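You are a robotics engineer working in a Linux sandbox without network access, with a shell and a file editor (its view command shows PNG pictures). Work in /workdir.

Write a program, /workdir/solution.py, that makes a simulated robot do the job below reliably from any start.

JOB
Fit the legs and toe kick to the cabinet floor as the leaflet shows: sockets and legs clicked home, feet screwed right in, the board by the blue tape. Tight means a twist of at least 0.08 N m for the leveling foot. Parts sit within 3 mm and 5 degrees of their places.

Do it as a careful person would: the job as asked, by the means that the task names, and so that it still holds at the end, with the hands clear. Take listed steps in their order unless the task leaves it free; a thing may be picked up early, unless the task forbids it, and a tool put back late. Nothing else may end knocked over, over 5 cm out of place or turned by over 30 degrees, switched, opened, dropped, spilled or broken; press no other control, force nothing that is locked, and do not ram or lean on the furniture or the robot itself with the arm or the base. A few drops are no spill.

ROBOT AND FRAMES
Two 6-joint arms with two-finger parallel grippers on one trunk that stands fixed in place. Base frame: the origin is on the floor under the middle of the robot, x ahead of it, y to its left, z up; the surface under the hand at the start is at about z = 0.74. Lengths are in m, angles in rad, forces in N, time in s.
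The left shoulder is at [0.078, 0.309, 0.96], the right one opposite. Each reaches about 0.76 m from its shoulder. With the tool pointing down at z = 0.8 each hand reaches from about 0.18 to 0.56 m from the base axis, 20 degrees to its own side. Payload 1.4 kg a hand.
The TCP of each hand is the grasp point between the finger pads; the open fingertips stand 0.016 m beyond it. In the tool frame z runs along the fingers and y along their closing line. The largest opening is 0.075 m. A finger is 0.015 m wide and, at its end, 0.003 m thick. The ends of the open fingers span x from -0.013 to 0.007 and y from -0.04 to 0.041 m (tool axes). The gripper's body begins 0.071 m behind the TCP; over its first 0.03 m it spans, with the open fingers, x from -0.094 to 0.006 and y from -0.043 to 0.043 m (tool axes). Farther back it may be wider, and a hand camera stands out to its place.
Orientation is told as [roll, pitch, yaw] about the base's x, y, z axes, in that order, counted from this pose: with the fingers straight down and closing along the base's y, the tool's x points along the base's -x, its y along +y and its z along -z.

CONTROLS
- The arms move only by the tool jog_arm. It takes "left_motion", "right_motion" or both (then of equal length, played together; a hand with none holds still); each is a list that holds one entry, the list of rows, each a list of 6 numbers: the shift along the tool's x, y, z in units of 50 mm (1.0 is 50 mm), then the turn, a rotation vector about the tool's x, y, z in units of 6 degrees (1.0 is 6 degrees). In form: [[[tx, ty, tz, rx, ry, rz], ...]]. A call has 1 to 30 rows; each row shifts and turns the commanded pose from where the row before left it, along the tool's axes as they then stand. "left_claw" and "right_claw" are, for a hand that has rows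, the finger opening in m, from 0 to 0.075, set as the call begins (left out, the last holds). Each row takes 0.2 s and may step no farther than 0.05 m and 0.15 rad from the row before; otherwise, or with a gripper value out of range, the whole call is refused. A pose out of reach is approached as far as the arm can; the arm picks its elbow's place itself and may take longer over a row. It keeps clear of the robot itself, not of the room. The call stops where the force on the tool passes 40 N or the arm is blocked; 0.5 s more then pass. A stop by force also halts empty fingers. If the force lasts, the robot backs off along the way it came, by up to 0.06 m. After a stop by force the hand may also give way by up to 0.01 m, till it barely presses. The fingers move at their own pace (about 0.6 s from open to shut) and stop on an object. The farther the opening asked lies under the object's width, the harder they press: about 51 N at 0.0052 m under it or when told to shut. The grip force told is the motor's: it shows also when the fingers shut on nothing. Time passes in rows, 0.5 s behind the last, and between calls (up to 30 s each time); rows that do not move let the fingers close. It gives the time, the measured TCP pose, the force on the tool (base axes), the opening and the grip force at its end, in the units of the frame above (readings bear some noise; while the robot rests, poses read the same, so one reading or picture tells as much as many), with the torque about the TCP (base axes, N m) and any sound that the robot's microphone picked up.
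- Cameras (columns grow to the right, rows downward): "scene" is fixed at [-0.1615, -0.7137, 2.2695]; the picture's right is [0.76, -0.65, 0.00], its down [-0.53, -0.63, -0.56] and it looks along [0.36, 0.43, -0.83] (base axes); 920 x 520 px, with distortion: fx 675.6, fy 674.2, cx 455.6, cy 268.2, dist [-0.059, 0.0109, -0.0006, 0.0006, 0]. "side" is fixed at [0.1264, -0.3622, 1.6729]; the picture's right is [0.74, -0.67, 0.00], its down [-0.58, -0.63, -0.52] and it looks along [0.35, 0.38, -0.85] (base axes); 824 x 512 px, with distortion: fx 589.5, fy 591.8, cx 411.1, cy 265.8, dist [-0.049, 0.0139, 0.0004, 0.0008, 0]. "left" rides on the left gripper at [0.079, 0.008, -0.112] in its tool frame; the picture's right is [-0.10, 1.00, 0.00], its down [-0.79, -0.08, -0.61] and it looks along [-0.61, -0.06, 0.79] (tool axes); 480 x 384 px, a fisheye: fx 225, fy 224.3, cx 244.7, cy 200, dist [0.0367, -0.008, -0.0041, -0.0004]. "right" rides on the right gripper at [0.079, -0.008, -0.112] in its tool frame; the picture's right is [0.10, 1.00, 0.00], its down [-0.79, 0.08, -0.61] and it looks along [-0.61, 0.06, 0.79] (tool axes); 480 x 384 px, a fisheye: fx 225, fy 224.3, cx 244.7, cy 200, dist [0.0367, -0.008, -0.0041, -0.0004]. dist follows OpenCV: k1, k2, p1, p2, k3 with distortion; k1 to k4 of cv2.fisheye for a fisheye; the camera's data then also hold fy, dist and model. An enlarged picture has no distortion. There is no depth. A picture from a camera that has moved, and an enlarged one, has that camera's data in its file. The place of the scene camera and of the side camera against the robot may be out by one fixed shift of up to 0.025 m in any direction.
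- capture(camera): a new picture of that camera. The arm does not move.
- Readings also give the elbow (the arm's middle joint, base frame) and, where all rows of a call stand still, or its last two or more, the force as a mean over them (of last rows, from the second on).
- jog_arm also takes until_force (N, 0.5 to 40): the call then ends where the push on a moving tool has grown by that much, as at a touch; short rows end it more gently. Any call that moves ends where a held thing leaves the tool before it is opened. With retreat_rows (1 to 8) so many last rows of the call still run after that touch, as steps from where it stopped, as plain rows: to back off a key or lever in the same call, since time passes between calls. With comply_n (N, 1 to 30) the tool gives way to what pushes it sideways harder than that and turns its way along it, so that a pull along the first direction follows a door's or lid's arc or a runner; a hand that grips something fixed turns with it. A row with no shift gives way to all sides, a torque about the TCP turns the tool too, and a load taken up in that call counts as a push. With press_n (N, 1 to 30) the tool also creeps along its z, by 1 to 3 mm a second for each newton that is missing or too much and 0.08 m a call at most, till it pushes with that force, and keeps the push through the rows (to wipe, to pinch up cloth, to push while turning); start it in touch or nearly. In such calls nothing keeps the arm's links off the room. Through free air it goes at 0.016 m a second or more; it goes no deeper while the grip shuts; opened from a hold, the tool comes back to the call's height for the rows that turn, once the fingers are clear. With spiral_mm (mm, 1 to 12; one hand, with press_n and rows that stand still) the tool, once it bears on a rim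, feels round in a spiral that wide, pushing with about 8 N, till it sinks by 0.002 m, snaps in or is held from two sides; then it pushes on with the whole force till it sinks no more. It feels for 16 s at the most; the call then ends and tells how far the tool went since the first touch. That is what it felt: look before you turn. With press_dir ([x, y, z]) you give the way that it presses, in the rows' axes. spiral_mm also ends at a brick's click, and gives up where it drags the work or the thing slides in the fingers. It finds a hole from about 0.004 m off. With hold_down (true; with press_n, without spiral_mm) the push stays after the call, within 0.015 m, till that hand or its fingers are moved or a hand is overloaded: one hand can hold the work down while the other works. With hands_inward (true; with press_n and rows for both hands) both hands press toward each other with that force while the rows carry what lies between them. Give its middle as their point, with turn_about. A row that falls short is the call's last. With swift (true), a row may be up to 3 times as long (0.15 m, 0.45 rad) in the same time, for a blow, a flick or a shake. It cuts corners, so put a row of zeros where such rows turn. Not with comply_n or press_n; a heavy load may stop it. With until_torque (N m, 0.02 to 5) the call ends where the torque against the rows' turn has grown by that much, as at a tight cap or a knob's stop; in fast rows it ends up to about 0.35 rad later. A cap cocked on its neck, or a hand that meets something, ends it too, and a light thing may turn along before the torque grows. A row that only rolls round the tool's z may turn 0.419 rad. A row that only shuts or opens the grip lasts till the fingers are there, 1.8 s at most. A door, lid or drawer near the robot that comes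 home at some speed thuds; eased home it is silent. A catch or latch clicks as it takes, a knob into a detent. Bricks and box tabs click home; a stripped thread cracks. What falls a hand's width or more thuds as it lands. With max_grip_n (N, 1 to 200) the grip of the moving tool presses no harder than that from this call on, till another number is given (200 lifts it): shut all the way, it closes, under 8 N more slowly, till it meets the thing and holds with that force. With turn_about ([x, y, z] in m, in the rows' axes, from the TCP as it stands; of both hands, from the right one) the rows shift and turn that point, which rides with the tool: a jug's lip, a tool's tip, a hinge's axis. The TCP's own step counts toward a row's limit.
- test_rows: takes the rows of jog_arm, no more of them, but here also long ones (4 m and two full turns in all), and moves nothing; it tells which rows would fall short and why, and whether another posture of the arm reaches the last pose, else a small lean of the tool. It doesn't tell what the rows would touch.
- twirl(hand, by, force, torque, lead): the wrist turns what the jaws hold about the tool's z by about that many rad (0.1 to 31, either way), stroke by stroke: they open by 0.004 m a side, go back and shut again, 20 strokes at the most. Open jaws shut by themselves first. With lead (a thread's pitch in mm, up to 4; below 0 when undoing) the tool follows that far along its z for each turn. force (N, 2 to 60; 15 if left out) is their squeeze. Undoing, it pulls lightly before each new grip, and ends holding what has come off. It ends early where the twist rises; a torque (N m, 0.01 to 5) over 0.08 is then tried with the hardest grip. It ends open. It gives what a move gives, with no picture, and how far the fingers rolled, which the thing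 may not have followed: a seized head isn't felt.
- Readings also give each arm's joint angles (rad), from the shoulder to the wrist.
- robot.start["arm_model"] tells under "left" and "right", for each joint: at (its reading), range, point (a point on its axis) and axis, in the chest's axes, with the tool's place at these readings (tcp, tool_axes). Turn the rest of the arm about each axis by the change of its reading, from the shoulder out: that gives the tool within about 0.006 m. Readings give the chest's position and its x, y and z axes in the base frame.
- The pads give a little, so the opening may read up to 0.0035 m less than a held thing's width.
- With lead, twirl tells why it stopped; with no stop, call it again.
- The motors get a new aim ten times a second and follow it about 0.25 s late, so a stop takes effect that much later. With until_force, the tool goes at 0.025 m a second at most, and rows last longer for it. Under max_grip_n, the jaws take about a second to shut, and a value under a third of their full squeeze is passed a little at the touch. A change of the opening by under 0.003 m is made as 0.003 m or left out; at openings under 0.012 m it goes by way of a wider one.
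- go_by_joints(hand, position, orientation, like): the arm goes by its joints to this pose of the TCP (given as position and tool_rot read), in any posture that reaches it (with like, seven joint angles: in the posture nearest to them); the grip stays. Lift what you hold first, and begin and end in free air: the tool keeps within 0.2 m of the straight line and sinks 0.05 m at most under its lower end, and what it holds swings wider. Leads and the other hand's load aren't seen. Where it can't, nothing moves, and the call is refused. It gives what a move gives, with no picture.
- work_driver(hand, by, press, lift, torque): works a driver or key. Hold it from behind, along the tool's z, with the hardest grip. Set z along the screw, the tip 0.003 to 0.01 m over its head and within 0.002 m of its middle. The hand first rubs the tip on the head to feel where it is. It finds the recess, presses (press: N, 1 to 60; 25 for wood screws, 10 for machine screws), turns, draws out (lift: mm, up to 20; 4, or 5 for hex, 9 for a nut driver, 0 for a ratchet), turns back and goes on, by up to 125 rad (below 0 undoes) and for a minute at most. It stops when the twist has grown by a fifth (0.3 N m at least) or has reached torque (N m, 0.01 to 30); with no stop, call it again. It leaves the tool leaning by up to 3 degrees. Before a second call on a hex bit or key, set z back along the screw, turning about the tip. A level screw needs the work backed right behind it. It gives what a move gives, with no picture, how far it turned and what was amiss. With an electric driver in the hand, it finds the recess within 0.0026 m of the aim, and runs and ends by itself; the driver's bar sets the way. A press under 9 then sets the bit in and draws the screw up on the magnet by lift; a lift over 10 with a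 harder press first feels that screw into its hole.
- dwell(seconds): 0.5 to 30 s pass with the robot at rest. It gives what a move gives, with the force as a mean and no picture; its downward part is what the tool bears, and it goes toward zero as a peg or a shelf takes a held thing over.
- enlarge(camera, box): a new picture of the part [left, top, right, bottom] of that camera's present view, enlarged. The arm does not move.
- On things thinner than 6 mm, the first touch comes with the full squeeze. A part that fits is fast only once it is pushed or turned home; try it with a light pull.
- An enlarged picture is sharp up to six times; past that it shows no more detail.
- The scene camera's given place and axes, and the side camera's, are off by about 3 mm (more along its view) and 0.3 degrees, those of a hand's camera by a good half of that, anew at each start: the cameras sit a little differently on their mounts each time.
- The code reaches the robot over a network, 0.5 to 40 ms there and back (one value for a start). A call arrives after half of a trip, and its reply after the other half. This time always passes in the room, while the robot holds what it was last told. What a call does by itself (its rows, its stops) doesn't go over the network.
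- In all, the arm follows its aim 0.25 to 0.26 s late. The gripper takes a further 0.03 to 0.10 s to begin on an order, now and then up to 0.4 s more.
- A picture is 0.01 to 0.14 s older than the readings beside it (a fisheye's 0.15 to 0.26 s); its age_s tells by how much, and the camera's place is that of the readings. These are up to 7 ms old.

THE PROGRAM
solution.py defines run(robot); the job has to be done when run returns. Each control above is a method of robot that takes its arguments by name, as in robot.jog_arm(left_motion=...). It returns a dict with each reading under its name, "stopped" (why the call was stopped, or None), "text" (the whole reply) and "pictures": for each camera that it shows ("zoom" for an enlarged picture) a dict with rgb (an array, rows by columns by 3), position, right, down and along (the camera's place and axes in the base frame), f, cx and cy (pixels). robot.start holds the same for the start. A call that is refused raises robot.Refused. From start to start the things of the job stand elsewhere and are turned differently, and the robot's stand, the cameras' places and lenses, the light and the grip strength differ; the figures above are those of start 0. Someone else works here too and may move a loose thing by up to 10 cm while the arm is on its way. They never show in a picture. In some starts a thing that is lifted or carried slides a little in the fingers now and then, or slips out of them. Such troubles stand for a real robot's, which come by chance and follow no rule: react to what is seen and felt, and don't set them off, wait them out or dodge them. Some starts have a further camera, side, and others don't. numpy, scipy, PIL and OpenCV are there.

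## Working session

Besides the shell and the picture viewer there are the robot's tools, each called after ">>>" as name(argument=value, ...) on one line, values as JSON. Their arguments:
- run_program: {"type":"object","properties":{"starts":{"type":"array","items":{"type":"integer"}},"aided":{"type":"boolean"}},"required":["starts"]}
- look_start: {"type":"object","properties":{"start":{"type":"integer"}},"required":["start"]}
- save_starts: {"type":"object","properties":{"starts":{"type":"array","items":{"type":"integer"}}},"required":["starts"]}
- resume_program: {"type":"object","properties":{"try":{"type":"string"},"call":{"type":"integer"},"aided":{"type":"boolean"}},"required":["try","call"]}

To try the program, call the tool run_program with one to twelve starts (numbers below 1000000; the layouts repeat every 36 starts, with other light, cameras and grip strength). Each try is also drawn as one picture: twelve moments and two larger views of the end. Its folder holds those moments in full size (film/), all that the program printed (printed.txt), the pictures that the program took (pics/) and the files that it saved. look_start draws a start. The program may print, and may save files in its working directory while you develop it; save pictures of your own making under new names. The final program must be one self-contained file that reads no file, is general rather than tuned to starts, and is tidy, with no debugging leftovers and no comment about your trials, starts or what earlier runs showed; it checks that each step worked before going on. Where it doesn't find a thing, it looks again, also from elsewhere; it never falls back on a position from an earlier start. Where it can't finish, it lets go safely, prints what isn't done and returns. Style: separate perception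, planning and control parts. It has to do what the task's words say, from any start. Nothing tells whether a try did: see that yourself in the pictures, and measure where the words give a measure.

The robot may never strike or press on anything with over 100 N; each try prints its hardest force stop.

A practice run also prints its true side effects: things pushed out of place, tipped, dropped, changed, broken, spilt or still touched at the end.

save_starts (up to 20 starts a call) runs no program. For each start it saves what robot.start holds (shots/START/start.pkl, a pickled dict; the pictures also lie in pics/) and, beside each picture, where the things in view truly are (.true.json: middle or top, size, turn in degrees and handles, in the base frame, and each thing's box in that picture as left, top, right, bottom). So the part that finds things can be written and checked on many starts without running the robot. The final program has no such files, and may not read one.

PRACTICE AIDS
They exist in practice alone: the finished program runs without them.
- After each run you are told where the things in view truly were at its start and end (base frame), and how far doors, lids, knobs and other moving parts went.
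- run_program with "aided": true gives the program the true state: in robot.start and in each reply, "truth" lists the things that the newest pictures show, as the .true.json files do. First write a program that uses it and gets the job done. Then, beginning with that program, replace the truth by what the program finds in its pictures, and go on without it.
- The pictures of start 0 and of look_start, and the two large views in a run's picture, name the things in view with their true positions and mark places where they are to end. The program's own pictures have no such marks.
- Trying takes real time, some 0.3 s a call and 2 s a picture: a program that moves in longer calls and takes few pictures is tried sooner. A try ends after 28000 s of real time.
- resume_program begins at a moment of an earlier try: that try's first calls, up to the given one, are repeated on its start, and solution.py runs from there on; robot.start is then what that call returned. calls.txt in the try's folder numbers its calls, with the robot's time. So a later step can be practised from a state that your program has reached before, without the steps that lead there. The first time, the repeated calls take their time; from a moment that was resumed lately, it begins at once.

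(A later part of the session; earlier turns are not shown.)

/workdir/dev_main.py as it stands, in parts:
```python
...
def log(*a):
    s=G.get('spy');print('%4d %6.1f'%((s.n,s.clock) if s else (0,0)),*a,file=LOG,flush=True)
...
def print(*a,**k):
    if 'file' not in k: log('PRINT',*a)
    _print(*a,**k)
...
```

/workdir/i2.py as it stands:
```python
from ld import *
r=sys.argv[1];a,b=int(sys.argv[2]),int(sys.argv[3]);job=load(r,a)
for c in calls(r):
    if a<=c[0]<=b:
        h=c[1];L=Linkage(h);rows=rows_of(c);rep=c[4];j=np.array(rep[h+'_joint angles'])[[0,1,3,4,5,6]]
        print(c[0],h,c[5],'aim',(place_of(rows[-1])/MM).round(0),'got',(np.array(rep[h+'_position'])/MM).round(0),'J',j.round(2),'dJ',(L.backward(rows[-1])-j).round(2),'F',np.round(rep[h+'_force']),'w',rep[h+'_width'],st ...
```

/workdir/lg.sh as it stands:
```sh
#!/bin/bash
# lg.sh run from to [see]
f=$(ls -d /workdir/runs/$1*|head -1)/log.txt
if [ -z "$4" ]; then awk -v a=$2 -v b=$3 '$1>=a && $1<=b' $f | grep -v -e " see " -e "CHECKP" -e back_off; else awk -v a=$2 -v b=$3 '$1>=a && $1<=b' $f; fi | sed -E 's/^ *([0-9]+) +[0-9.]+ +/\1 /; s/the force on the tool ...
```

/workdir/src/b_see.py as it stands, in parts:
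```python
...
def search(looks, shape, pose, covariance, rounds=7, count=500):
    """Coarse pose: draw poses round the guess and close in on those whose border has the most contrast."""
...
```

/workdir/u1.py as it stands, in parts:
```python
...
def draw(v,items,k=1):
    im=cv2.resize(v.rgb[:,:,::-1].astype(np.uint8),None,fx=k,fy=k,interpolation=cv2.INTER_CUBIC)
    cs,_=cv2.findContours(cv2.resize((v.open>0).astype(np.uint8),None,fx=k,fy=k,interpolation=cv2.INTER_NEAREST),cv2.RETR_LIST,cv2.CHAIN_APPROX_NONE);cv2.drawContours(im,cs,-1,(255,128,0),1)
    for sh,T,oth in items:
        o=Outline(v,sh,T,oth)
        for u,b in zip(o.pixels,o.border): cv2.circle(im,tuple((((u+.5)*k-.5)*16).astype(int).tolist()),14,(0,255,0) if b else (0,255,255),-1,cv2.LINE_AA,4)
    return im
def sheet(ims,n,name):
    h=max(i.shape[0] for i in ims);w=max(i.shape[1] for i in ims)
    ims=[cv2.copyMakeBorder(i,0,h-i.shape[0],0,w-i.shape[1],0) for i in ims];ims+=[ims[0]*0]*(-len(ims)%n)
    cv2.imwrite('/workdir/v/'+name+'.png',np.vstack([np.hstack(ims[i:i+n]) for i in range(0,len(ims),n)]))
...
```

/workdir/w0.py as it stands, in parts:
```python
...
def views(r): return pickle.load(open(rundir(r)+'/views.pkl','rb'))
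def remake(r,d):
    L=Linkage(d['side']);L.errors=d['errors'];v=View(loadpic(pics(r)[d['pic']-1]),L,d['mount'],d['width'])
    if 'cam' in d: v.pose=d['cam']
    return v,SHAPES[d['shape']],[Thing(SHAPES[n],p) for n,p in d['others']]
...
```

```bash
cd /workdir; cat > j4.py <<'E'
import re,glob,numpy as np
n=0
for d in sorted(glob.glob('runs/063*')):
    L=open(d+'/log.txt').read().split('\n')
    for i,l in enumerate(L):
        if l.startswith(tuple(' 0123456789')) and 'CHECKPOINT' in l: kind=l.split('CHECKPOINT')[1]
        if 'gauge >' in l and 'socket' not in kind:
            m=re.search(r'^\s*(\d+).*see (#\d+) (\S+) m(\S+) d(\S+) v(\S+) \[(.*?)\]\[(.*?)\]',L[i-1])
            n+=1
            if not m: print('??',L[i-1]);continue
            t=np.array(m[7].split(),float)
            if float(m[4])<.6 or float(m[6])<.1 or np.hypot(*t[:2])>3.5: print(d[-3:],kind,*m.groups())
print(n)
E
python j4.py | cut -c1-150
```

```text
181  foot left plain 1110 #488 leg 0.00 0.00 0.00 0.0 0.0 0.0 -0.0 0.0 0.0
181  foot left plain 1113 #490 leg 0.00 0.00 0.00 0.0 0.0 0.0 0.0 0.0 -0.0
181  foot left plain 1116 #492 leg 0.00 0.00 0.00 0.0 0.0 0.0 -0.0 -0.0 0.0
191  foot right tape-side 470 #218 leg 0.00 0.00 0.00 0.0 0.0 0.0 0.0 0.0 0.0
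191  foot right tape-side 473 #220 leg 0.00 0.00 0.00 0.0 0.0 0.0 0.0 -0.0 0.0
191  foot right tape-side 476 #222 leg 0.00 0.00 0.00 0.0 0.0 0.0 -0.0 -0.0 0.0
191  foot right tape-side 479 #224 leg 0.00 0.00 0.00 0.0 0.0 0.0 0.0 -0.0 -0.0
195  foot left plain 1083 #461 leg 0.00 0.00 0.00 0.0 0.0 0.0 -0.0 -0.0 0.0
195  foot left plain 1086 #463 leg 0.00 0.00 0.00 0.0 0.0 0.0 -0.0 -0.0 0.0
197  leg left tape-side 650 #367 socket 0.00 0.00 0.00 0.0 0.0 0.0 0.0 -0.0 -0.0
197  leg left tape-side 653 #369 socket 0.00 0.00 0.00 0.0 0.0 0.0 -0.0 0.0 0.0
197  leg left tape-side 656 #371 socket 0.00 0.00 0.00 0.0 0.0 0.0 0.0 0.0 0.0
197  foot left tape-side 777 #415 leg 0.00 0.00 0.00 0.0 0.0 0.0 0.0 -0.0 0.0
197  foot left tape-side 780 #417 leg 0.00 0.00 0.00 0.0 0.0 0.0 -0.0 -0.0 -0.0
197  foot left tape-side 783 #419 leg 0.00 0.00 0.00 0.0 0.0 0.0 -0.0 0.0 0.0
197  foot right tape-side 1020 #520 leg 0.00 0.00 0.00 0.0 0.0 0.0 -0.0 0.0 0.0
197  foot right tape-side 1023 #522 leg 0.00 0.00 0.00 0.0 0.0 0.0 -0.0 0.0 0.0
202  foot right plain 895 #420 leg 0.00 0.00 0.00 0.0 0.0 0.0 -0.0 -0.0 0.0
202  foot right plain 898 #422 leg 0.00 0.00 0.00 0.0 0.0 0.0 0.0 0.0 -0.0
202  foot right plain 901 #424 leg 0.00 0.00 0.00 0.0 0.0 0.0 -0.0 0.0 0.0
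204  foot right plain 958 #437 leg 0.00 0.00 0.00 0.0 0.0 0.0 -0.0 -0.0 0.0
204  foot right plain 961 #439 leg 0.00 0.00 0.00 0.0 0.0 0.0 -0.0 -0.0 0.0
204  foot right plain 964 #441 leg 0.00 0.00 0.00 0.0 0.0 0.0 0.0 -0.0 -0.0
207  foot left tape-side 755 #345 leg 0.26 0.26 0.60 -0.1 0.1 0.1 0.0 -0.0 -0.0
207  foot left tape-side 758 #347 leg 0.27 0.27 0.64 -0.4 -0.5 -0.2 0.3 -0.4 0.0
207  foot left tape-side 761 #349 leg 0.27 0.27 0.53 1.0 -0.2 0.1 0.1 0.8 0.0
207  foot left tape-side 764 #351 leg 0.19 0.19 0.58 3.1 -2.3 0.1 1.5 2.2 0.0
207  foot left tape-side 771 #353 leg 0.20 0.20 0.67 0.0 -1.1 -0.3 0.8 0.1 0.0
207  foot left tape-side 774 #355 leg 0.26 0.26 0.48 0.7 -1.6 -0.2 1.2 0.4 -0.0
207  foot left tape-side 777 #357 leg 0.23 0.23 0.69 0.2 0.8 0.2 -0.6 0.1 -0.0
207  foot left tape-side 780 #359 leg 0.19 0.19 0.53 2.4 -4.9 -0.3 3.7 1.7 -0.0
207  foot left tape-side 783 #361 leg 0.21 0.21 0.67 -1.0 -0.7 -0.3 0.5 -0.8 -0.0
207  foot left tape-side 786 #363 leg 0.23 0.23 0.48 2.0 -3.9 -0.3 2.9 1.4 -0.0
207  foot left tape-side 789 #365 leg 0.20 0.20 0.54 0.7 -1.9 -0.3 1.3 0.5 -0.0
207  foot left tape-side 798 #368 leg 0.14 0.14 0.67 0.1 1.0 0.1 -0.6 0.3 -0.0
207  foot left tape-side 801 #370 leg 0.18 0.18 0.65 -0.4 0.9 0.1 -0.6 -0.4 -0.0
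207  foot left tape-side 804 #372 leg 0.27 0.27 0.55 0.6 0.2 0.2 -0.1 0.4 0.0
207  foot left tape-side 807 #374 leg 0.25 0.25 0.52 0.4 0.0 0.1 -0.1 0.3 0.0
207  foot left tape-side 810 #376 leg 0.27 0.27 0.66 -0.6 1.1 0.2 -0.8 -0.5 -0.0
207  foot left tape-side 813 #378 leg 0.25 0.25 0.52 0.5 0.2 0.1 -0.2 0.4 0.0
209  leg right plain 338 #155 socket 0.50 0.50 0.45 0.1 -1.3 0.1 0.1 0.0 -0.0
209  leg right plain 341 #157 socket 0.52 0.52 0.41 0.1 -1.5 0.1 0.1 0.0 -0.0
209  foot left tape-side 651 #291 leg 0.00 0.00 0.00 0.0 0.0 0.0 -0.0 0.0 -0.0
209  foot left tape-side 654 #293 leg 0.00 0.00 0.00 0.0 0.0 0.0 -0.0 -0.0 -0.0
209  foot left tape-side 657 #295 leg 0.00 0.00 0.00 0.0 0.0 0.0 -0.0 -0.0 0.0
209  foot left tape-side 660 #297 leg 0.00 0.00 0.00 0.0 0.0 0.0 0.0 -0.0 -0.0
209  foot right plain 842 #380 leg 0.00 0.00 0.00 0.0 0.0 0.0 0.0 -0.0 -0.0
209  foot right plain 845 #382 leg 0.00 0.00 0.00 0.0 0.0 0.0 0.0 -0.0 0.0
209  foot left plain 1055 #439 leg 0.00 0.00 0.00 0.0 0.0 0.0 0.0 0.0 -0.0
209  foot left plain 1058 #441 leg 0.00 0.00 0.00 0.0 0.0 0.0 0.0 0.0 -0.0
209  foot left plain 1061 #443 leg 0.00 0.00 0.00 0.0 0.0 0.0 0.0 0.0 0.0
209  foot left plain 1064 #445 leg 0.00 0.00 0.00 0.0 0.0 0.0 0.0 0.0 0.0
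209  foot left plain 1067 #447 leg 0.00 0.00 0.00 0.0 0.0 0.0 0.0 0.0 0.0
464
```

```bash
cd /workdir; cat > j5.py <<'E'
from ld import *
ims=[]
for r,k in (('063_start197',136),('063_start207',344),('063_start207',367)):
    V=views(r);ds=[d for d in V if d['pic']==k and d['shape']=='cabinet floor']
    print(r,k,len(ds))
    d=ds[-1];v,sh,ot=remake(r,d)
    ims.append(draw(v,[(sh,d['guess'],ot)],1.2));ims.append(draw(v,[(sh,d['pose'],ot)],1.2))
sheet(ims,2,'a')
E
python j5.py
```

```text
063_start197 136 1
063_start207 344 1
063_start207 367 1
```

View /workdir/v/a.png

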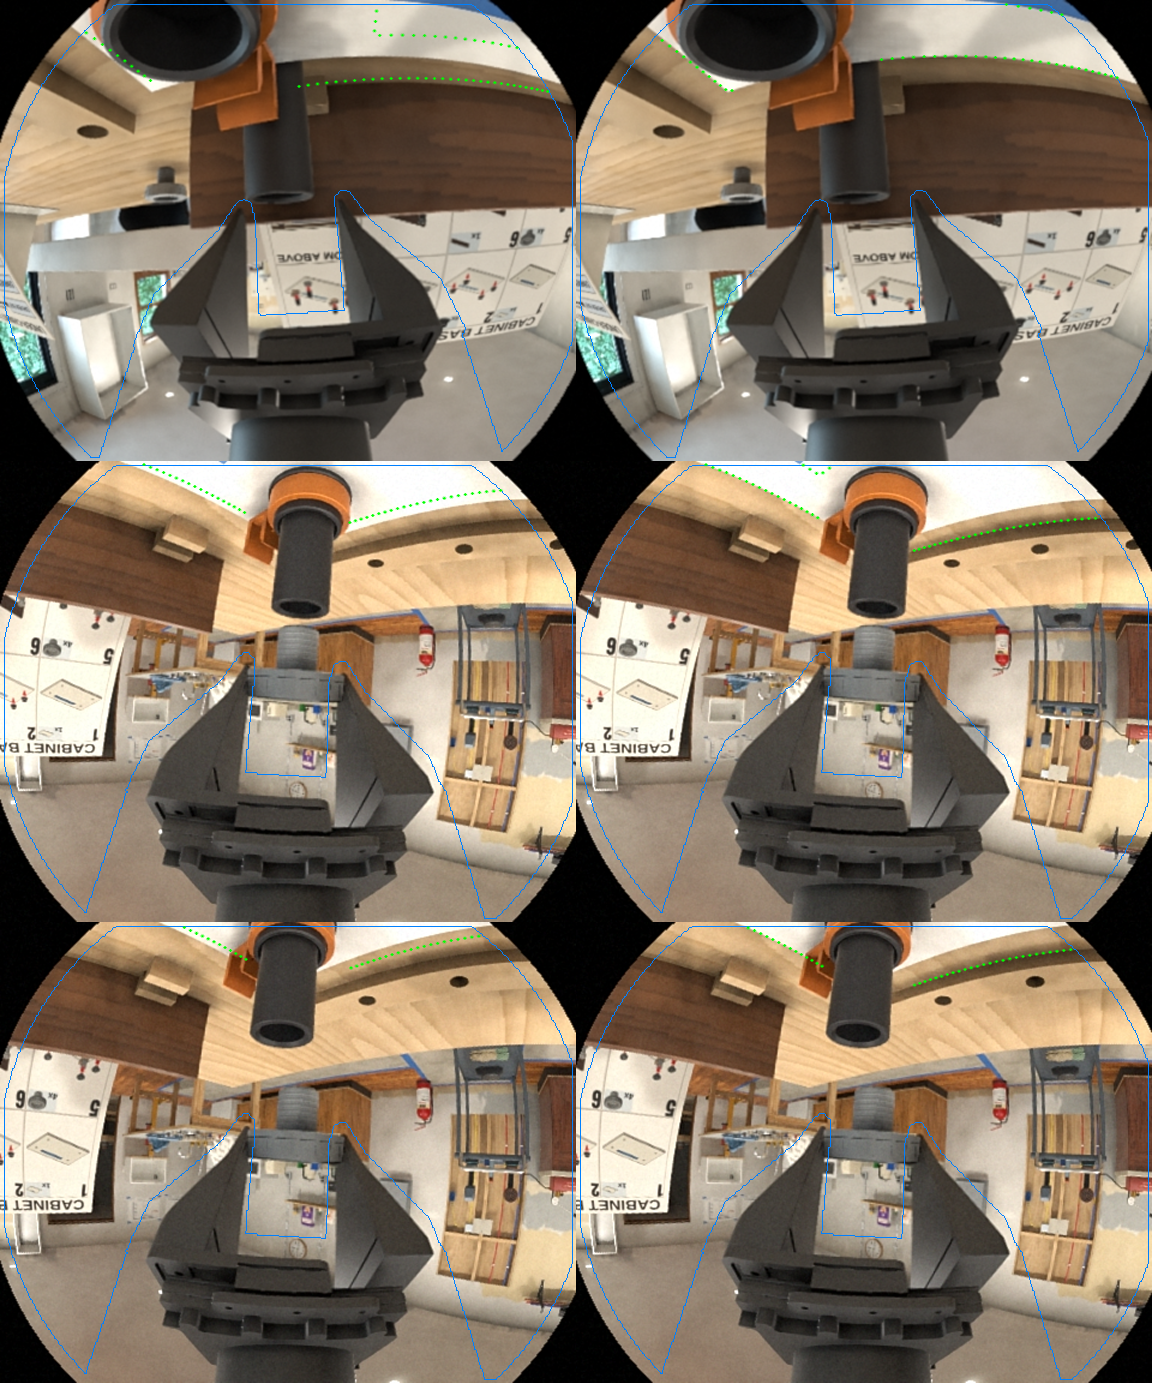

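```bash
cd /workdir; ./lg.sh 063_start197 262 322 1 | cut -c1-135
```

```text
262 grip > w 30.9
264 see #124 leg m0.84 d0.84 v0.57 [0.2 -0.2 0.7][-0.2 0.1 -0.0]
264 see #124 leg m1.00 d1.00 v0.59 [0.3 -0.2 2.7][-3.1 2.0 0.1]
264 seat 0.0 True [1.6 0.4 -2.2][0.2 -3.7 -0.0] T[4.2 -8.4 -8.5] t90/87
264 insert left right tape-side 0.5000
267 see #125 leg m0.68 d0.68 v0.59 [1.5 -1.3 0.5][-0.0 -0.4 -0.0]
267 see #125 leg m0.67 d0.67 v0.59 [1.9 -0.5 0.3][-2.4 0.9 0.1]
267 seat 0.18 True [-0.6 -2.0 -0.0][0.2 -0.3 -0.2] T[-3.9 -1.3 1.6] t3/1
269 see #126 panel m1.00 d1.00 v0.30 [2.2 -4.1 -4.2][-0.5 -0.0 -0.9]
270 see #127 leg m0.70 d0.70 v0.55 [0.8 -0.5 -0.4][-0.2 -0.0 0.0]
270 see #127 leg m0.75 d0.75 v0.48 [-26.6 -23.6 -4.6][-1.2 0.4 0.1]
270 seat 0.4 True [26.3 -2.5 -24.2][0.4 1.0 -0.6] T[22.9 23.7 7.3] t4/2
270 see #127 socket m0.97 d0.73 v0.39 [-0.0 -0.2 0.0][-0.0 -0.0 0.0]
270 gauge > [-30.6 -18.5 39.3][-1.0 1.1 -0.0] rl0.0 T:c(-1 12 21 t1 y3) l(-6 5 88 t4 y-100) s(-1 0 9 t1 y-35)
272 see #128 panel m1.00 d1.00 v0.21 [-0.6 1.9 -0.3][-0.1 0.0 0.0]
273 see #129 leg m0.40 d0.40 v0.50 [-0.3 -2.3 0.2][0.1 -0.2 0.0]
273 see #129 leg m0.69 d0.69 v0.46 [-5.9 -4.6 -1.2][-0.3 1.7 -0.2]
273 seat 0.4 True [5.6 0.1 -5.1][-0.4 1.5 0.8] T[29.0 27.6 9.8] t2/1
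273 see #129 socket m0.87 d0.58 v0.57 [0.1 -0.2 -0.1][0.0 -0.0 0.0]
273 gauge > [-5.2 -6.7 32.2][-0.2 1.3 -0.0] rl0.1 T:c(-1 12 21 t1 y3) s(-1 0 9 t1 y-35)
275 see #130 panel m1.00 d1.00 v0.17 [0.2 0.9 -0.3][-0.2 -0.0 -0.1]
276 see #131 leg m0.45 d0.45 v0.53 [-1.8 -2.9 -0.0][0.1 -0.6 -0.0]
276 see #131 leg m0.69 d0.69 v0.49 [-3.8 -3.7 -0.3][1.6 -3.8 -1.2]
276 seat 0.4 True [3.4 -0.6 -4.0][1.7 -4.0 -0.2] T[31.9 31.2 11.3] t1/4
276 see #131 socket m0.85 d0.61 v0.59 [-0.1 -0.5 -0.1][0.1 -0.0 0.0]
276 gauge > [-1.6 -2.5 30.0][1.7 -3.8 0.0] rl0.1 T:c(-1 12 21 t1 y3) s(-1 0 9 t1 y-35)
278 see #132 panel m1.00 d1.00 v0.17 [-0.0 -0.3 0.0][-0.1 0.0 -0.1]
279 see #133 leg m0.57 d0.57 v0.50 [-1.1 -1.5 -0.2][0.2 -0.5 -0.0]
279 see #133 leg m0.75 d0.75 v0.50 [-3.4 -2.6 -0.9][0.8 2.4 -0.6]
279 seat 0.4 True [3.5 0.0 -2.6][-1.0 1.4 2.0] T[36.3 34.0 8.2] t5/2
279 see #133 socket m0.84 d0.61 v0.59 [-0.1 -0.5 -0.1][0.1 -0.0 0.0]
279 gauge > [-4.2 -1.2 28.8][1.2 2.3 -0.0] rl0.1 T:c(-1 12 21 t1 y3) s(-1 0 9 t1 y-35)
281 see #134 panel m1.00 d1.00 v0.15 [-0.0 0.1 0.1][0.0 -0.0 0.0]
282 see #135 leg m0.67 d0.67 v0.52 [0.6 0.2 0.2][-0.0 -0.3 -0.0]
282 see #135 leg m0.68 d0.68 v0.51 [0.7 0.3 0.4][0.3 -1.4 -0.2]
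282 see #135 socket m0.81 d0.59 v0.60 [-0.0 -0.5 -0.1][0.1 -0.0 0.0]
282 gauge > [-0.8 0.9 28.5][0.4 0.2 -0.0] rl0.1 T:c(-1 12 21 t1 y3) s(-1 0 9 t1 y-35)
283 go > 11.5/0N d 8.6 off[4.4 1.4 -0.0][0.3 -0.9 0.1] F[-1. -0. 3.] T[0. 0.05 0.02]
284 go > 29.5/0N d 23.9 off[11.2 4.1 -0.0][0.7 -2.4 0.3] F[1. 1. 1.] T[ 0.09 -0.1 -0.02]
285 go > 23.9/5N d 21.4 off[9.9 3.9 -0.0][0.3 -2.0 0.2] F[4. 2. -2.] T[ 0.13 -0.22 0. ]
286 go > 21.4/10N d 22.0 off[4.8 1.4 -0.0][-0.1 -0.9 0.3] F[4. 3. 0.] T[ 0.12 -0.26 -0.02]
287 go > 22.0/15N d 28.1 off[-8.4 -0.5 -0.0][-0.7 1.8 0.4] F[3. 3. 2.] T[ 0.15 -0.18 0.03]
288 go > 28.1/20N d 35.7 off[-15.7 -1.9 0.0][-0.9 3.5 0.6] F[-1. 1. 12.] T[-0.15 0.01 0. ]
289 go > 35.7/25N d 42.1 off[-14.0 -0.1 -0.0][-0.3 2.9 0.5] F[-4. -0. 23.] T[-0.44 0.12 -0.08]
290 go > 42.1/30N d 47.1 off[-10.8 2.8 -0.1][0.4 2.1 1.0] F[-1. 2. 22.] T[-0.31 0.03 -0.07]
291 go > 47.1/32N d 50.7 off[-6.4 5.5 -0.1][0.9 1.1 1.2] F[1. 4. 21.] T[-0.35 0.07 -0.02]
292 go > 50.7/32N d 52.8 off[-4.0 7.7 -0.1][1.3 0.6 1.4] F[2. 5. 21.] T[-0.35 0.05 0.02]
295 go > 48.6/12N wig d 49.9 off[1.3 0.5 -0.0][-0.4 -0.0 0.3] F[-0. 0. 9.] T[-0.2 0.02 0.02]
296 go > 49.9/12N d 49.9 off[1.3 0.4 -0.0][-0.3 -0.1 0.2] F[2. 1. 8.] T[-0.16 0.03 0.03]
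297 go > 49.9/5N d 50.2 off[1.6 0.9 -0.0][-0.3 -0.2 0.3] F[-0. 0. 3.] T[-0.03 -0.02 -0.01]
298 go > 50.2/10N d 50.5 off[1.8 0.6 -0.0][-0.3 -0.6 0.3] F[0. 1. 8.] T[-0.19 0.08 -0.01]
299 go > 50.5/15N d 51.3 off[1.6 0.9 -0.0][-0.3 -0.7 0.1] F[1. 0. 12.] T[-0.24 0.12 0.03]
300 go > 51.3/20N d 51.8 off[1.4 1.2 -0.0][-0.3 -0.3 0.4] F[-6. -3. 21.] T[-0.04 -0.19 0.03]
301 go > 51.8/25N d 54.5 off[-1.6 -0.6 0.0][-0.5 0.1 0.3] F[-2. -1. 22.] T[-0.14 -0.07 0.03]
302 go > 54.5/30N d 56.3 off[-2.8 -0.1 -0.0][-0.5 0.3 0.5] F[-6. -4. 29.] T[-0.06 -0.32 -0.01]
303 !force on the tool passed its limit at 41 | None 
303 go > 56.3/35N d 48.0 off[8.8 5.9 -0.1][1.2 -2.6 1.0] F[-9. -6. 40.] T[-0.06 -0.26 0. ]
306 go > 53.6/12N wig d 54.3 off[-1.2 -1.1 0.0][-0.5 0.3 -0.4] F[-13. -8. 25.] T[ 0.07 -0.31 -0.05]
307 go > 54.3/12N d 56.3 off[-2.1 -1.3 0.0][-0.5 0.6 -0.3] F[-11. -7. 25.] T[ 0.07 -0.25 -0.05]
308 go > 56.3/5N d 55.9 off[-0.4 -0.2 0.0][-0.2 0.0 -0.2] F[-14. -11. 27.] T[ 0.18 -0.17 -0.05]
309 go > 55.9/10N d 59.8 off[-2.7 -1.2 0.0][-0.5 0.7 -0.1] F[-4. -3. 17.] T[-0.12 0.14 -0.02]
310 go > 59.8/15N d 63.1 off[-3.9 -0.9 0.0][-0.5 0.9 -0.0] F[-8. -5. 24.] T[ 0.06 -0.22 -0.01]
311 go > 63.1/20N d 65.2 off[-4.5 -1.2 0.0][-0.4 0.7 -0.1] F[-7. -6. 29.] T[-0.01 -0.04 -0.01]
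312 !force on the tool passed its limit at 46 | None 
312 go > 65.2/25N d 58.1 off[4.1 3.1 -0.0][0.9 -1.5 0.2] F[-14. -9. 20.] T[ 0.16 -0.31 -0.02]
312 leave left right tape-side 0.0520 0.0000 -inf False
312 let_go left 0.0520
317 see #136 panel m0.89 d0.89 v0.11 [-9.3 -12.8 1.0][0.6 0.6 -2.7]
318 see #137 leg m0.25 d0.25 v0.54 [-1.0 2.5 -3.3][-1.5 -0.6 0.0]
318 height_of_fitted > h None T:c(-1 10 21 t1 y6) s(1 -0 9 t1 y-36)
318 PRINT Setback: the leg did not go right home.
318 back_off left
322 back_off right
```

```bash
cd /workdir; cat > j5.py <<'E'
from ld import *
ims=[]
r='063_start197';V=views(r)
for k in (125,127):
    ds=[d for d in V if d['pic']==k and d['shape']=='leg']
    d=ds[-1];v,sh,ot=remake(r,d);s=420/v.size[1]
    ims.append(draw(v,[(sh,d['guess'],ot)],s));ims.append(draw(v,[(sh,ds[0]['pose'],ot)],s));ims.append(draw(v,[(sh,d['pose'],ot)],s))
sheet(ims,3,'a')
E
python j5.py; grep -h "seat 0\.[1-9]" runs/06[23]*/log.txt runs/05[5-9]*/log.txt 2>/dev/null | python -c "
import sys,re,numpy as np
for l in sys.stdin:
    m=re.search(r'seat (\S+) (\w+) \[(.*?)\]\[(.*?)\]\s*(.*)',l)
    t=np.array(m[3].split(),float);r=np.array(m[4].split(),float)
    if np.linalg.norm(t)>5 or np.abs(r[:2]).max()>6: print(l.strip()[:120])
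"
```

```text
90  150.8    seat 0.22 True [-0.6 0.4 6.1][0.1 -0.4 0.0]  T[-0.3 -2.1 -0.9] t0/0
298  401.9    seat 0.4 True [-3.4 -0.3 3.8][-0.1 5.0 -0.2]  T[-7.6 1.0 -0.5] t7/5
270  391.2    seat 0.4 True [26.3 -2.5 -24.2][0.4 1.0 -0.6]  T[22.9 23.7 7.3] t4/2
273  394.9    seat 0.4 True [5.6 0.1 -5.1][-0.4 1.5 0.8]  T[29.0 27.6 9.8] t2/1
276  397.4    seat 0.4 True [3.4 -0.6 -4.0][1.7 -4.0 -0.2]  T[31.9 31.2 11.3] t1/4
343  488.3    seat 0.4 True [-4.0 0.1 6.2][-0.0 7.3 -0.1]  T[-5.5 4.6 -2.6] t3/7
385  602.3    seat 0.18 True [1.9 1.1 -4.5][-2.4 -5.4 -0.2]  T[4.9 1.6 -5.6] t0/5
355  512.9    seat 0.4 True [-3.8 0.0 3.8][-0.2 1.1 0.4]  T[-6.4 -0.2 -2.0] t1/1
382  641.6    seat 0.4 True [0.5 0.2 2.3][0.0 6.1 0.2]  T[-3.7 -2.4 -5.0] t3/6
569  990.9    seat 0.2 True [4.8 -0.6 6.6][-2.4 12.1 1.0]  T[-0.2 1.9 5.7] t95/103
```

View /workdir/v/a.png

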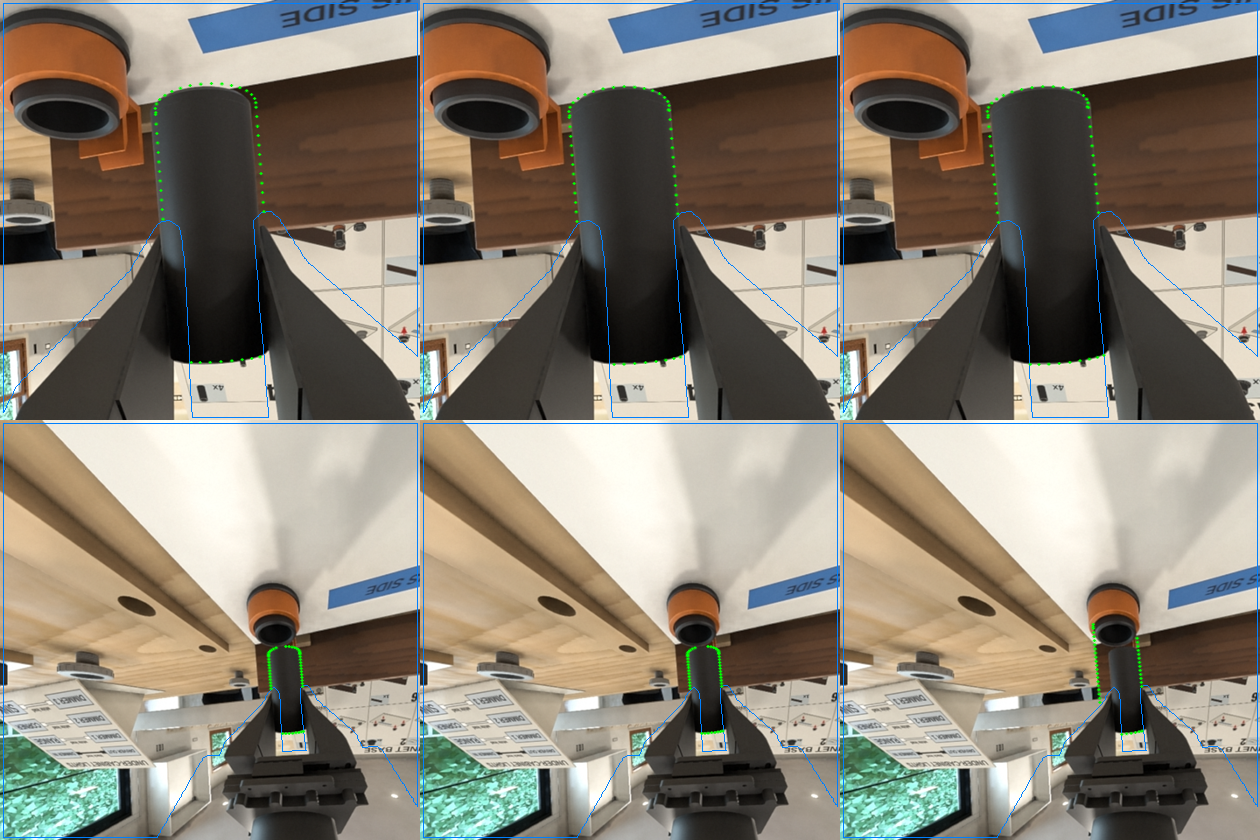

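```bash
cd /workdir; cat > j1.py <<'E'
import re,glob,numpy as np
out={'socket':[],'leg':[]}
for d in sorted(glob.glob('runs/06[23]*')):
    try: L=open(d+'/log.txt').read().split('\n')
    except: continue
    cur=None
    for l in L:
        m=re.match(r'\s*(\d+)\s+[\d.]+ (.*)',l)
        if not m: continue
        n,t=int(m[1]),m[2].strip()
        if t.startswith('CHECKPOINT'): kind=t[11:]
        if t.startswith('insert '): cur=[d[-3:],n,kind];bottom=None;snap=False;deep=0;F=0
        elif cur is not None:
            g=re.match(r'go > (\S+?)/(\d+)N( wig)? d (\S+)',t)
            if g:
                cur.append('%s%s>%s'%(g[1] if g[2]=='0' else g[2]+'N','w' if g[3] else '',g[4]))
                if g[2]=='0': bottom=float(g[1])-1
                deep=float(g[4]);F=int(g[2])
            elif t.startswith('!'): cur.append('S' if 'snap' in t else '!' if 'force' in t else '?');snap|='snap' in t
            elif t.startswith(('leave','PRINT')):
                k=kind.split()[0]
                if k in out and bottom:
                    out[k].append((round(deep-bottom),F))
                    if not snap or len(cur)>17: print(*cur)
                cur=None
for k in out: print(k,sorted(out[k]))
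E
python j1.py | cut -c1-700
```

```text
197 264 leg right tape-side 11.5>8.6 29.5>23.9 5N>21.4 10N>22.0 15N>28.1 20N>35.7 25N>42.1 30N>47.1 32N>50.7 32N>52.8 12Nw>49.9 12N>49.9 5N>50.2 10N>50.5 15N>51.3 20N>51.8 25N>54.5 30N>56.3 ! 35N>48.0 12Nw>54.3 12N>56.3 5N>55.9 10N>59.8 15N>63.1 20N>65.2 ! 25N>58.1
198 443 leg left plain 12.0>11.6 ! 30.0>26.6 5N>25.4 10N>26.5 15N>27.3 20N>28.1 25N>29.8 30N>28.9 32N>28.7 32N>28.7 12Nw>6.4 12N>6.4 5N>-2.8 10N>-3.3 15N>0.7 20N>2.4 25N>5.7 30N>8.2 35N>9.0 35N>9.2 12Nw>-25.6 12N>-10.4 5N>-19.3 10N>-14.0 15N>-0.1 20N>3.8 25N>6.4 30N>6.5 35N>6.4 38N>6.4 38N>6.4
socket [(-3, 15), (-2, 15), (-2, 15), (-2, 20), (-2, 20), (-2, 20), (-2, 20), (-2, 20), (-1, 15), (-1, 15), (-1, 15), (-1, 20), (-1, 20), (-1, 20), (-1, 20), (-1, 20), (-1, 20), (-1, 20), (-1, 20), (-1, 20), (-1, 20), (-1, 20), (-1, 20), (-1, 20), (-1, 25), (-1, 25), (-1, 30), (0, 15), (0, 15), (0, 15), (0, 20), (0, 20), (0, 20), (0, 20), (0, 20), (0, 20), (0, 20), (0, 20), (0, 20), (0, 20), (0, 20), (0, 25), (0, 25), (1, 25), (1, 25), (2, 20), (2, 20), (4, 20)]
leg [(-23, 38), (-10, 30), (-4, 15), (-2, 10), (-2, 15), (-2, 15), (-2, 15), (-2, 15), (-2, 20), (-2, 20), (-2, 20), (-2, 20), (-1, 10), (-1, 10), (-1, 10), (-1, 15), (-1, 15), (-1, 15), (-1, 15), (-1, 15), (-1, 15), (-1, 15), (-1, 15), (-1, 15), (-1, 20), (-1, 20), (-1, 20), (0, 10), (0, 10), (0, 15), (0, 20), (0, 20), (0, 20), (0, 20), (1, 20), (1, 20), (1, 20), (2, 15), (2, 15), (2, 20), (2, 20), (3, 20), (3, 20), (3, 20), (4, 20), (30, 25)]
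```

```bash
cd /workdir; ./lg.sh 063_start198 455 468 | cut -c1-140; python i2.py 063_start198 454 480 | cut -c1-170
```

```text
457 gauge > [-0.3 0.3 29.0][0.2 0.3 -0.0] rl0.0 T:s(1 -0 9 t1 y-15) l(1 -0 73 t1 y12)
458 go > 12.0/0N d 11.6 off[0.4 0.9 -0.0][0.1 -0.1 0.2] F[-0. 0. 1.] T[ 0.04 0.05 -0.04]
459 !force 
459 go > 30.0/0N d 26.6 off[0.2 1.3 -0.0][0.1 -0.3 0.4] F[-4. -0. 6.] T[-0.07 0.19 -0.02]
460 go > 26.6/5N d 25.4 off[-0.9 0.2 -0.0][-0.9 -0.4 0.1] F[3. -0. -2.] T[-0.01 -0.22 0. ]
461 go > 25.4/10N d 26.5 off[-2.2 -1.7 0.0][-1.2 -0.1 -0.3] F[3. 2. 3.] T[ 0.07 -0.29 -0.04]
462 go > 26.5/15N d 27.3 off[-3.7 -1.8 0.0][-1.2 -0.1 -0.4] F[6. 1. 6.] T[ 0.14 -0.42 -0.02]
463 go > 27.3/20N d 28.1 off[-4.8 -1.6 0.0][-1.0 0.4 -0.3] F[3. 1. 11.] T[ 0.18 -0.46 0.03]
464 go > 28.1/25N d 29.8 off[-6.8 -0.8 -0.0][-1.1 0.7 -0.4] F[3. 1. 15.] T[ 0.21 -0.49 0.01]
465 go > 29.8/30N d 28.9 off[-6.0 -1.1 -0.0][-1.1 0.5 -0.4] F[3. 0. 15.] T[ 0.19 -0.48 0.05]
466 go > 28.9/32N d 28.7 off[-5.6 -1.3 -0.0][-1.1 0.5 -0.4] F[3. 1. 15.] T[ 0.17 -0.46 0.05]
467 go > 28.7/32N d 28.7 off[-5.6 -1.3 -0.0][-1.1 0.5 -0.4] F[2. 1. 15.] T[ 0.15 -0.46 0.05]
455 left steer aim [377. 251. 867.] got [377. 249. 865.] J [ 0.39 -0.09  2.66 -0.2   2.16  0.57] dJ [-0.01 -0.02  0.01 -0.02 -0.01 -0.  ] F [-1.  1.  0.] w 0.0302 
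458 left bear aim [377. 251. 855.] got [377. 250. 853.] J [ 0.39 -0.04  2.68 -0.27  2.17  0.57] dJ [-0.   -0.02  0.02 -0.02 -0.01 -0.  ] F [1. 0. 2.] w 0.0302 
459 left bear aim [377. 251. 837.] got [377. 250. 838.] J [ 0.39  0.03  2.71 -0.38  2.17  0.57] dJ [-0.01  0.    0.02 -0.03 -0.01 -0.  ] F [-2.  0.  5.] w 0.0302 stopped 
460 left bear aim [365. 251. 830.] got [375. 251. 838.] J [ 0.38  0.01  2.72 -0.38  2.15  0.57] dJ [ 0.    0.    0.01  0.04 -0.02 -0.  ] F [ 3.  0. -1.] w 0.0302 
461 left bear aim [353. 252. 821.] got [373. 250. 837.] J [ 0.38  0.01  2.72 -0.37  2.14  0.58] dJ [ 0.    0.    0.01  0.09 -0.04 -0.01] F [3. 1. 3.] w 0.0302 
462 left bear aim [340. 253. 810.] got [371. 250. 835.] J [ 0.38  0.01  2.73 -0.37  2.14  0.58] dJ [ 0.    0.01  0.01  0.14 -0.06 -0.01] F [5. 2. 6.] w 0.0302 
463 left bear aim [326. 254. 801.] got [370. 250. 833.] J [ 0.39  0.01  2.72 -0.36  2.14  0.58] dJ [-0.    0.02  0.02  0.18 -0.09 -0.01] F [ 3.  0. 11.] w 0.0302 
464 left bear aim [312. 255. 792.] got [367. 251. 831.] J [ 0.38  0.02  2.73 -0.37  2.14  0.58] dJ [-0.    0.02  0.02  0.22 -0.11 -0.01] F [ 3.  1. 15.] w 0.0301 
465 left bear aim [298. 256. 784.] got [367. 251. 831.] J [ 0.38  0.02  2.73 -0.37  2.14  0.58] dJ [-0.    0.03  0.03  0.26 -0.13 -0.01] F [ 3.  0. 15.] w 0.0301 
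466 left bear aim [292. 257. 782.] got [367. 251. 831.] J [ 0.38  0.02  2.73 -0.37  2.14  0.58] dJ [-0.    0.03  0.03  0.29 -0.15 -0.01] F [ 3.  1. 15.] w 0.0301 
467 left bear aim [292. 257. 782.] got [367. 251. 831.] J [ 0.38  0.02  2.73 -0.37  2.14  0.58] dJ [-0.    0.03  0.03  0.29 -0.15 -0.01] F [ 1.  0. 15.] w 0.0301 
468 left glide aim [372. 251. 839.] got [375. 252. 847.] J [ 0.38 -0.03  2.73 -0.38  2.15  0.55] dJ [-0.    0.02  0.01 -0.01 -0.02  0.03] F [-6.  0. -1.] w 0.0301 
469 left glide aim [375. 253. 849.] got [379. 254. 858.] J [ 0.38 -0.06  2.74 -0.4   2.17  0.52] dJ [-0.01  0.02  0.01 -0.   -0.02  0.02] F [-1. -1. -2.] w 0.0301 
470 left bear aim [348. 257. 831.] got [373. 253. 856.] J [ 0.38 -0.09  2.75 -0.38  2.14  0.52] dJ [-0.01  0.02  0.01  0.1  -0.04  0.  ] F [ 1.  1. -1.] w 0.0301 
471 left bear aim [348. 257. 832.] got [373. 253. 856.] J [ 0.38 -0.09  2.75 -0.38  2.14  0.52] dJ [-0.01  0.01  0.01  0.11 -0.04  0.  ] F [0. 1. 0.] w 0.0301 
472 left bear aim [366. 256. 848.] got [381. 254. 866.] J [ 0.38 -0.09  2.75 -0.42  2.17  0.5 ] dJ [-0.    0.02  0.01  0.07 -0.03  0.02] F [ 0. -0. -1.] w 0.0301 
473 left bear aim [354. 257. 845.] got [372. 256. 866.] J [ 0.38 -0.14  2.74 -0.32  2.15  0.51] dJ [-0.    0.02  0.01  0.09 -0.04  0.01] F [ 0. -1. -1.] w 0.0301 
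474 left bear aim [340. 258. 835.] got [367. 257. 862.] J [ 0.37 -0.14  2.74 -0.29  2.14  0.51] dJ [ 0.    0.03  0.01  0.12 -0.06  0.01] F [ 1. -2.  4.] w 0.0301 
475 left bear aim [325. 260. 821.] got [366. 257. 859.] J [ 0.38 -0.13  2.75 -0.31  2.15  0.51] dJ [-0.    0.03  0.02  0.17 -0.09  0.01] F [-5. -1. 18.] w 0.0301 
476 left bear aim [310. 261. 810.] got [365. 258. 854.] J [ 0.38 -0.11  2.75 -0.31  2.15  0.51] dJ [-0.01  0.03  0.02  0.21 -0.12  0.01] F [-4.  0. 21.] w 0.0301 
477 left bear aim [296. 263. 800.] got [363. 259. 851.] J [ 0.38 -0.1   2.76 -0.33  2.16  0.51] dJ [-0.01  0.04  0.03  0.26 -0.15  0.01] F [-6. -1. 28.] w 0.0301 
478 left bear aim [296. 263. 797.] got [365. 260. 850.] J [ 0.38 -0.09  2.76 -0.36  2.17  0.5 ] dJ [-0.01  0.04  0.03  0.27 -0.15  0.02] F [-8. -3. 33.] w 0.0301 
479 left bear aim [296. 263. 797.] got [365. 260. 850.] J [ 0.38 -0.08  2.76 -0.36  2.17  0.5 ] dJ [-0.01  0.03  0.03  0.27 -0.16  0.02] F [-8. -2. 33.] w 0.0301 
480 left glide aim [369. 260. 858.] got [384. 258. 878.] J [ 0.38 -0.12  2.76 -0.45  2.2   0.48] dJ [-0.01  0.02  0.01  0.08 -0.04  0.01] F [-1.  0.  1.] w 0.0301 
```

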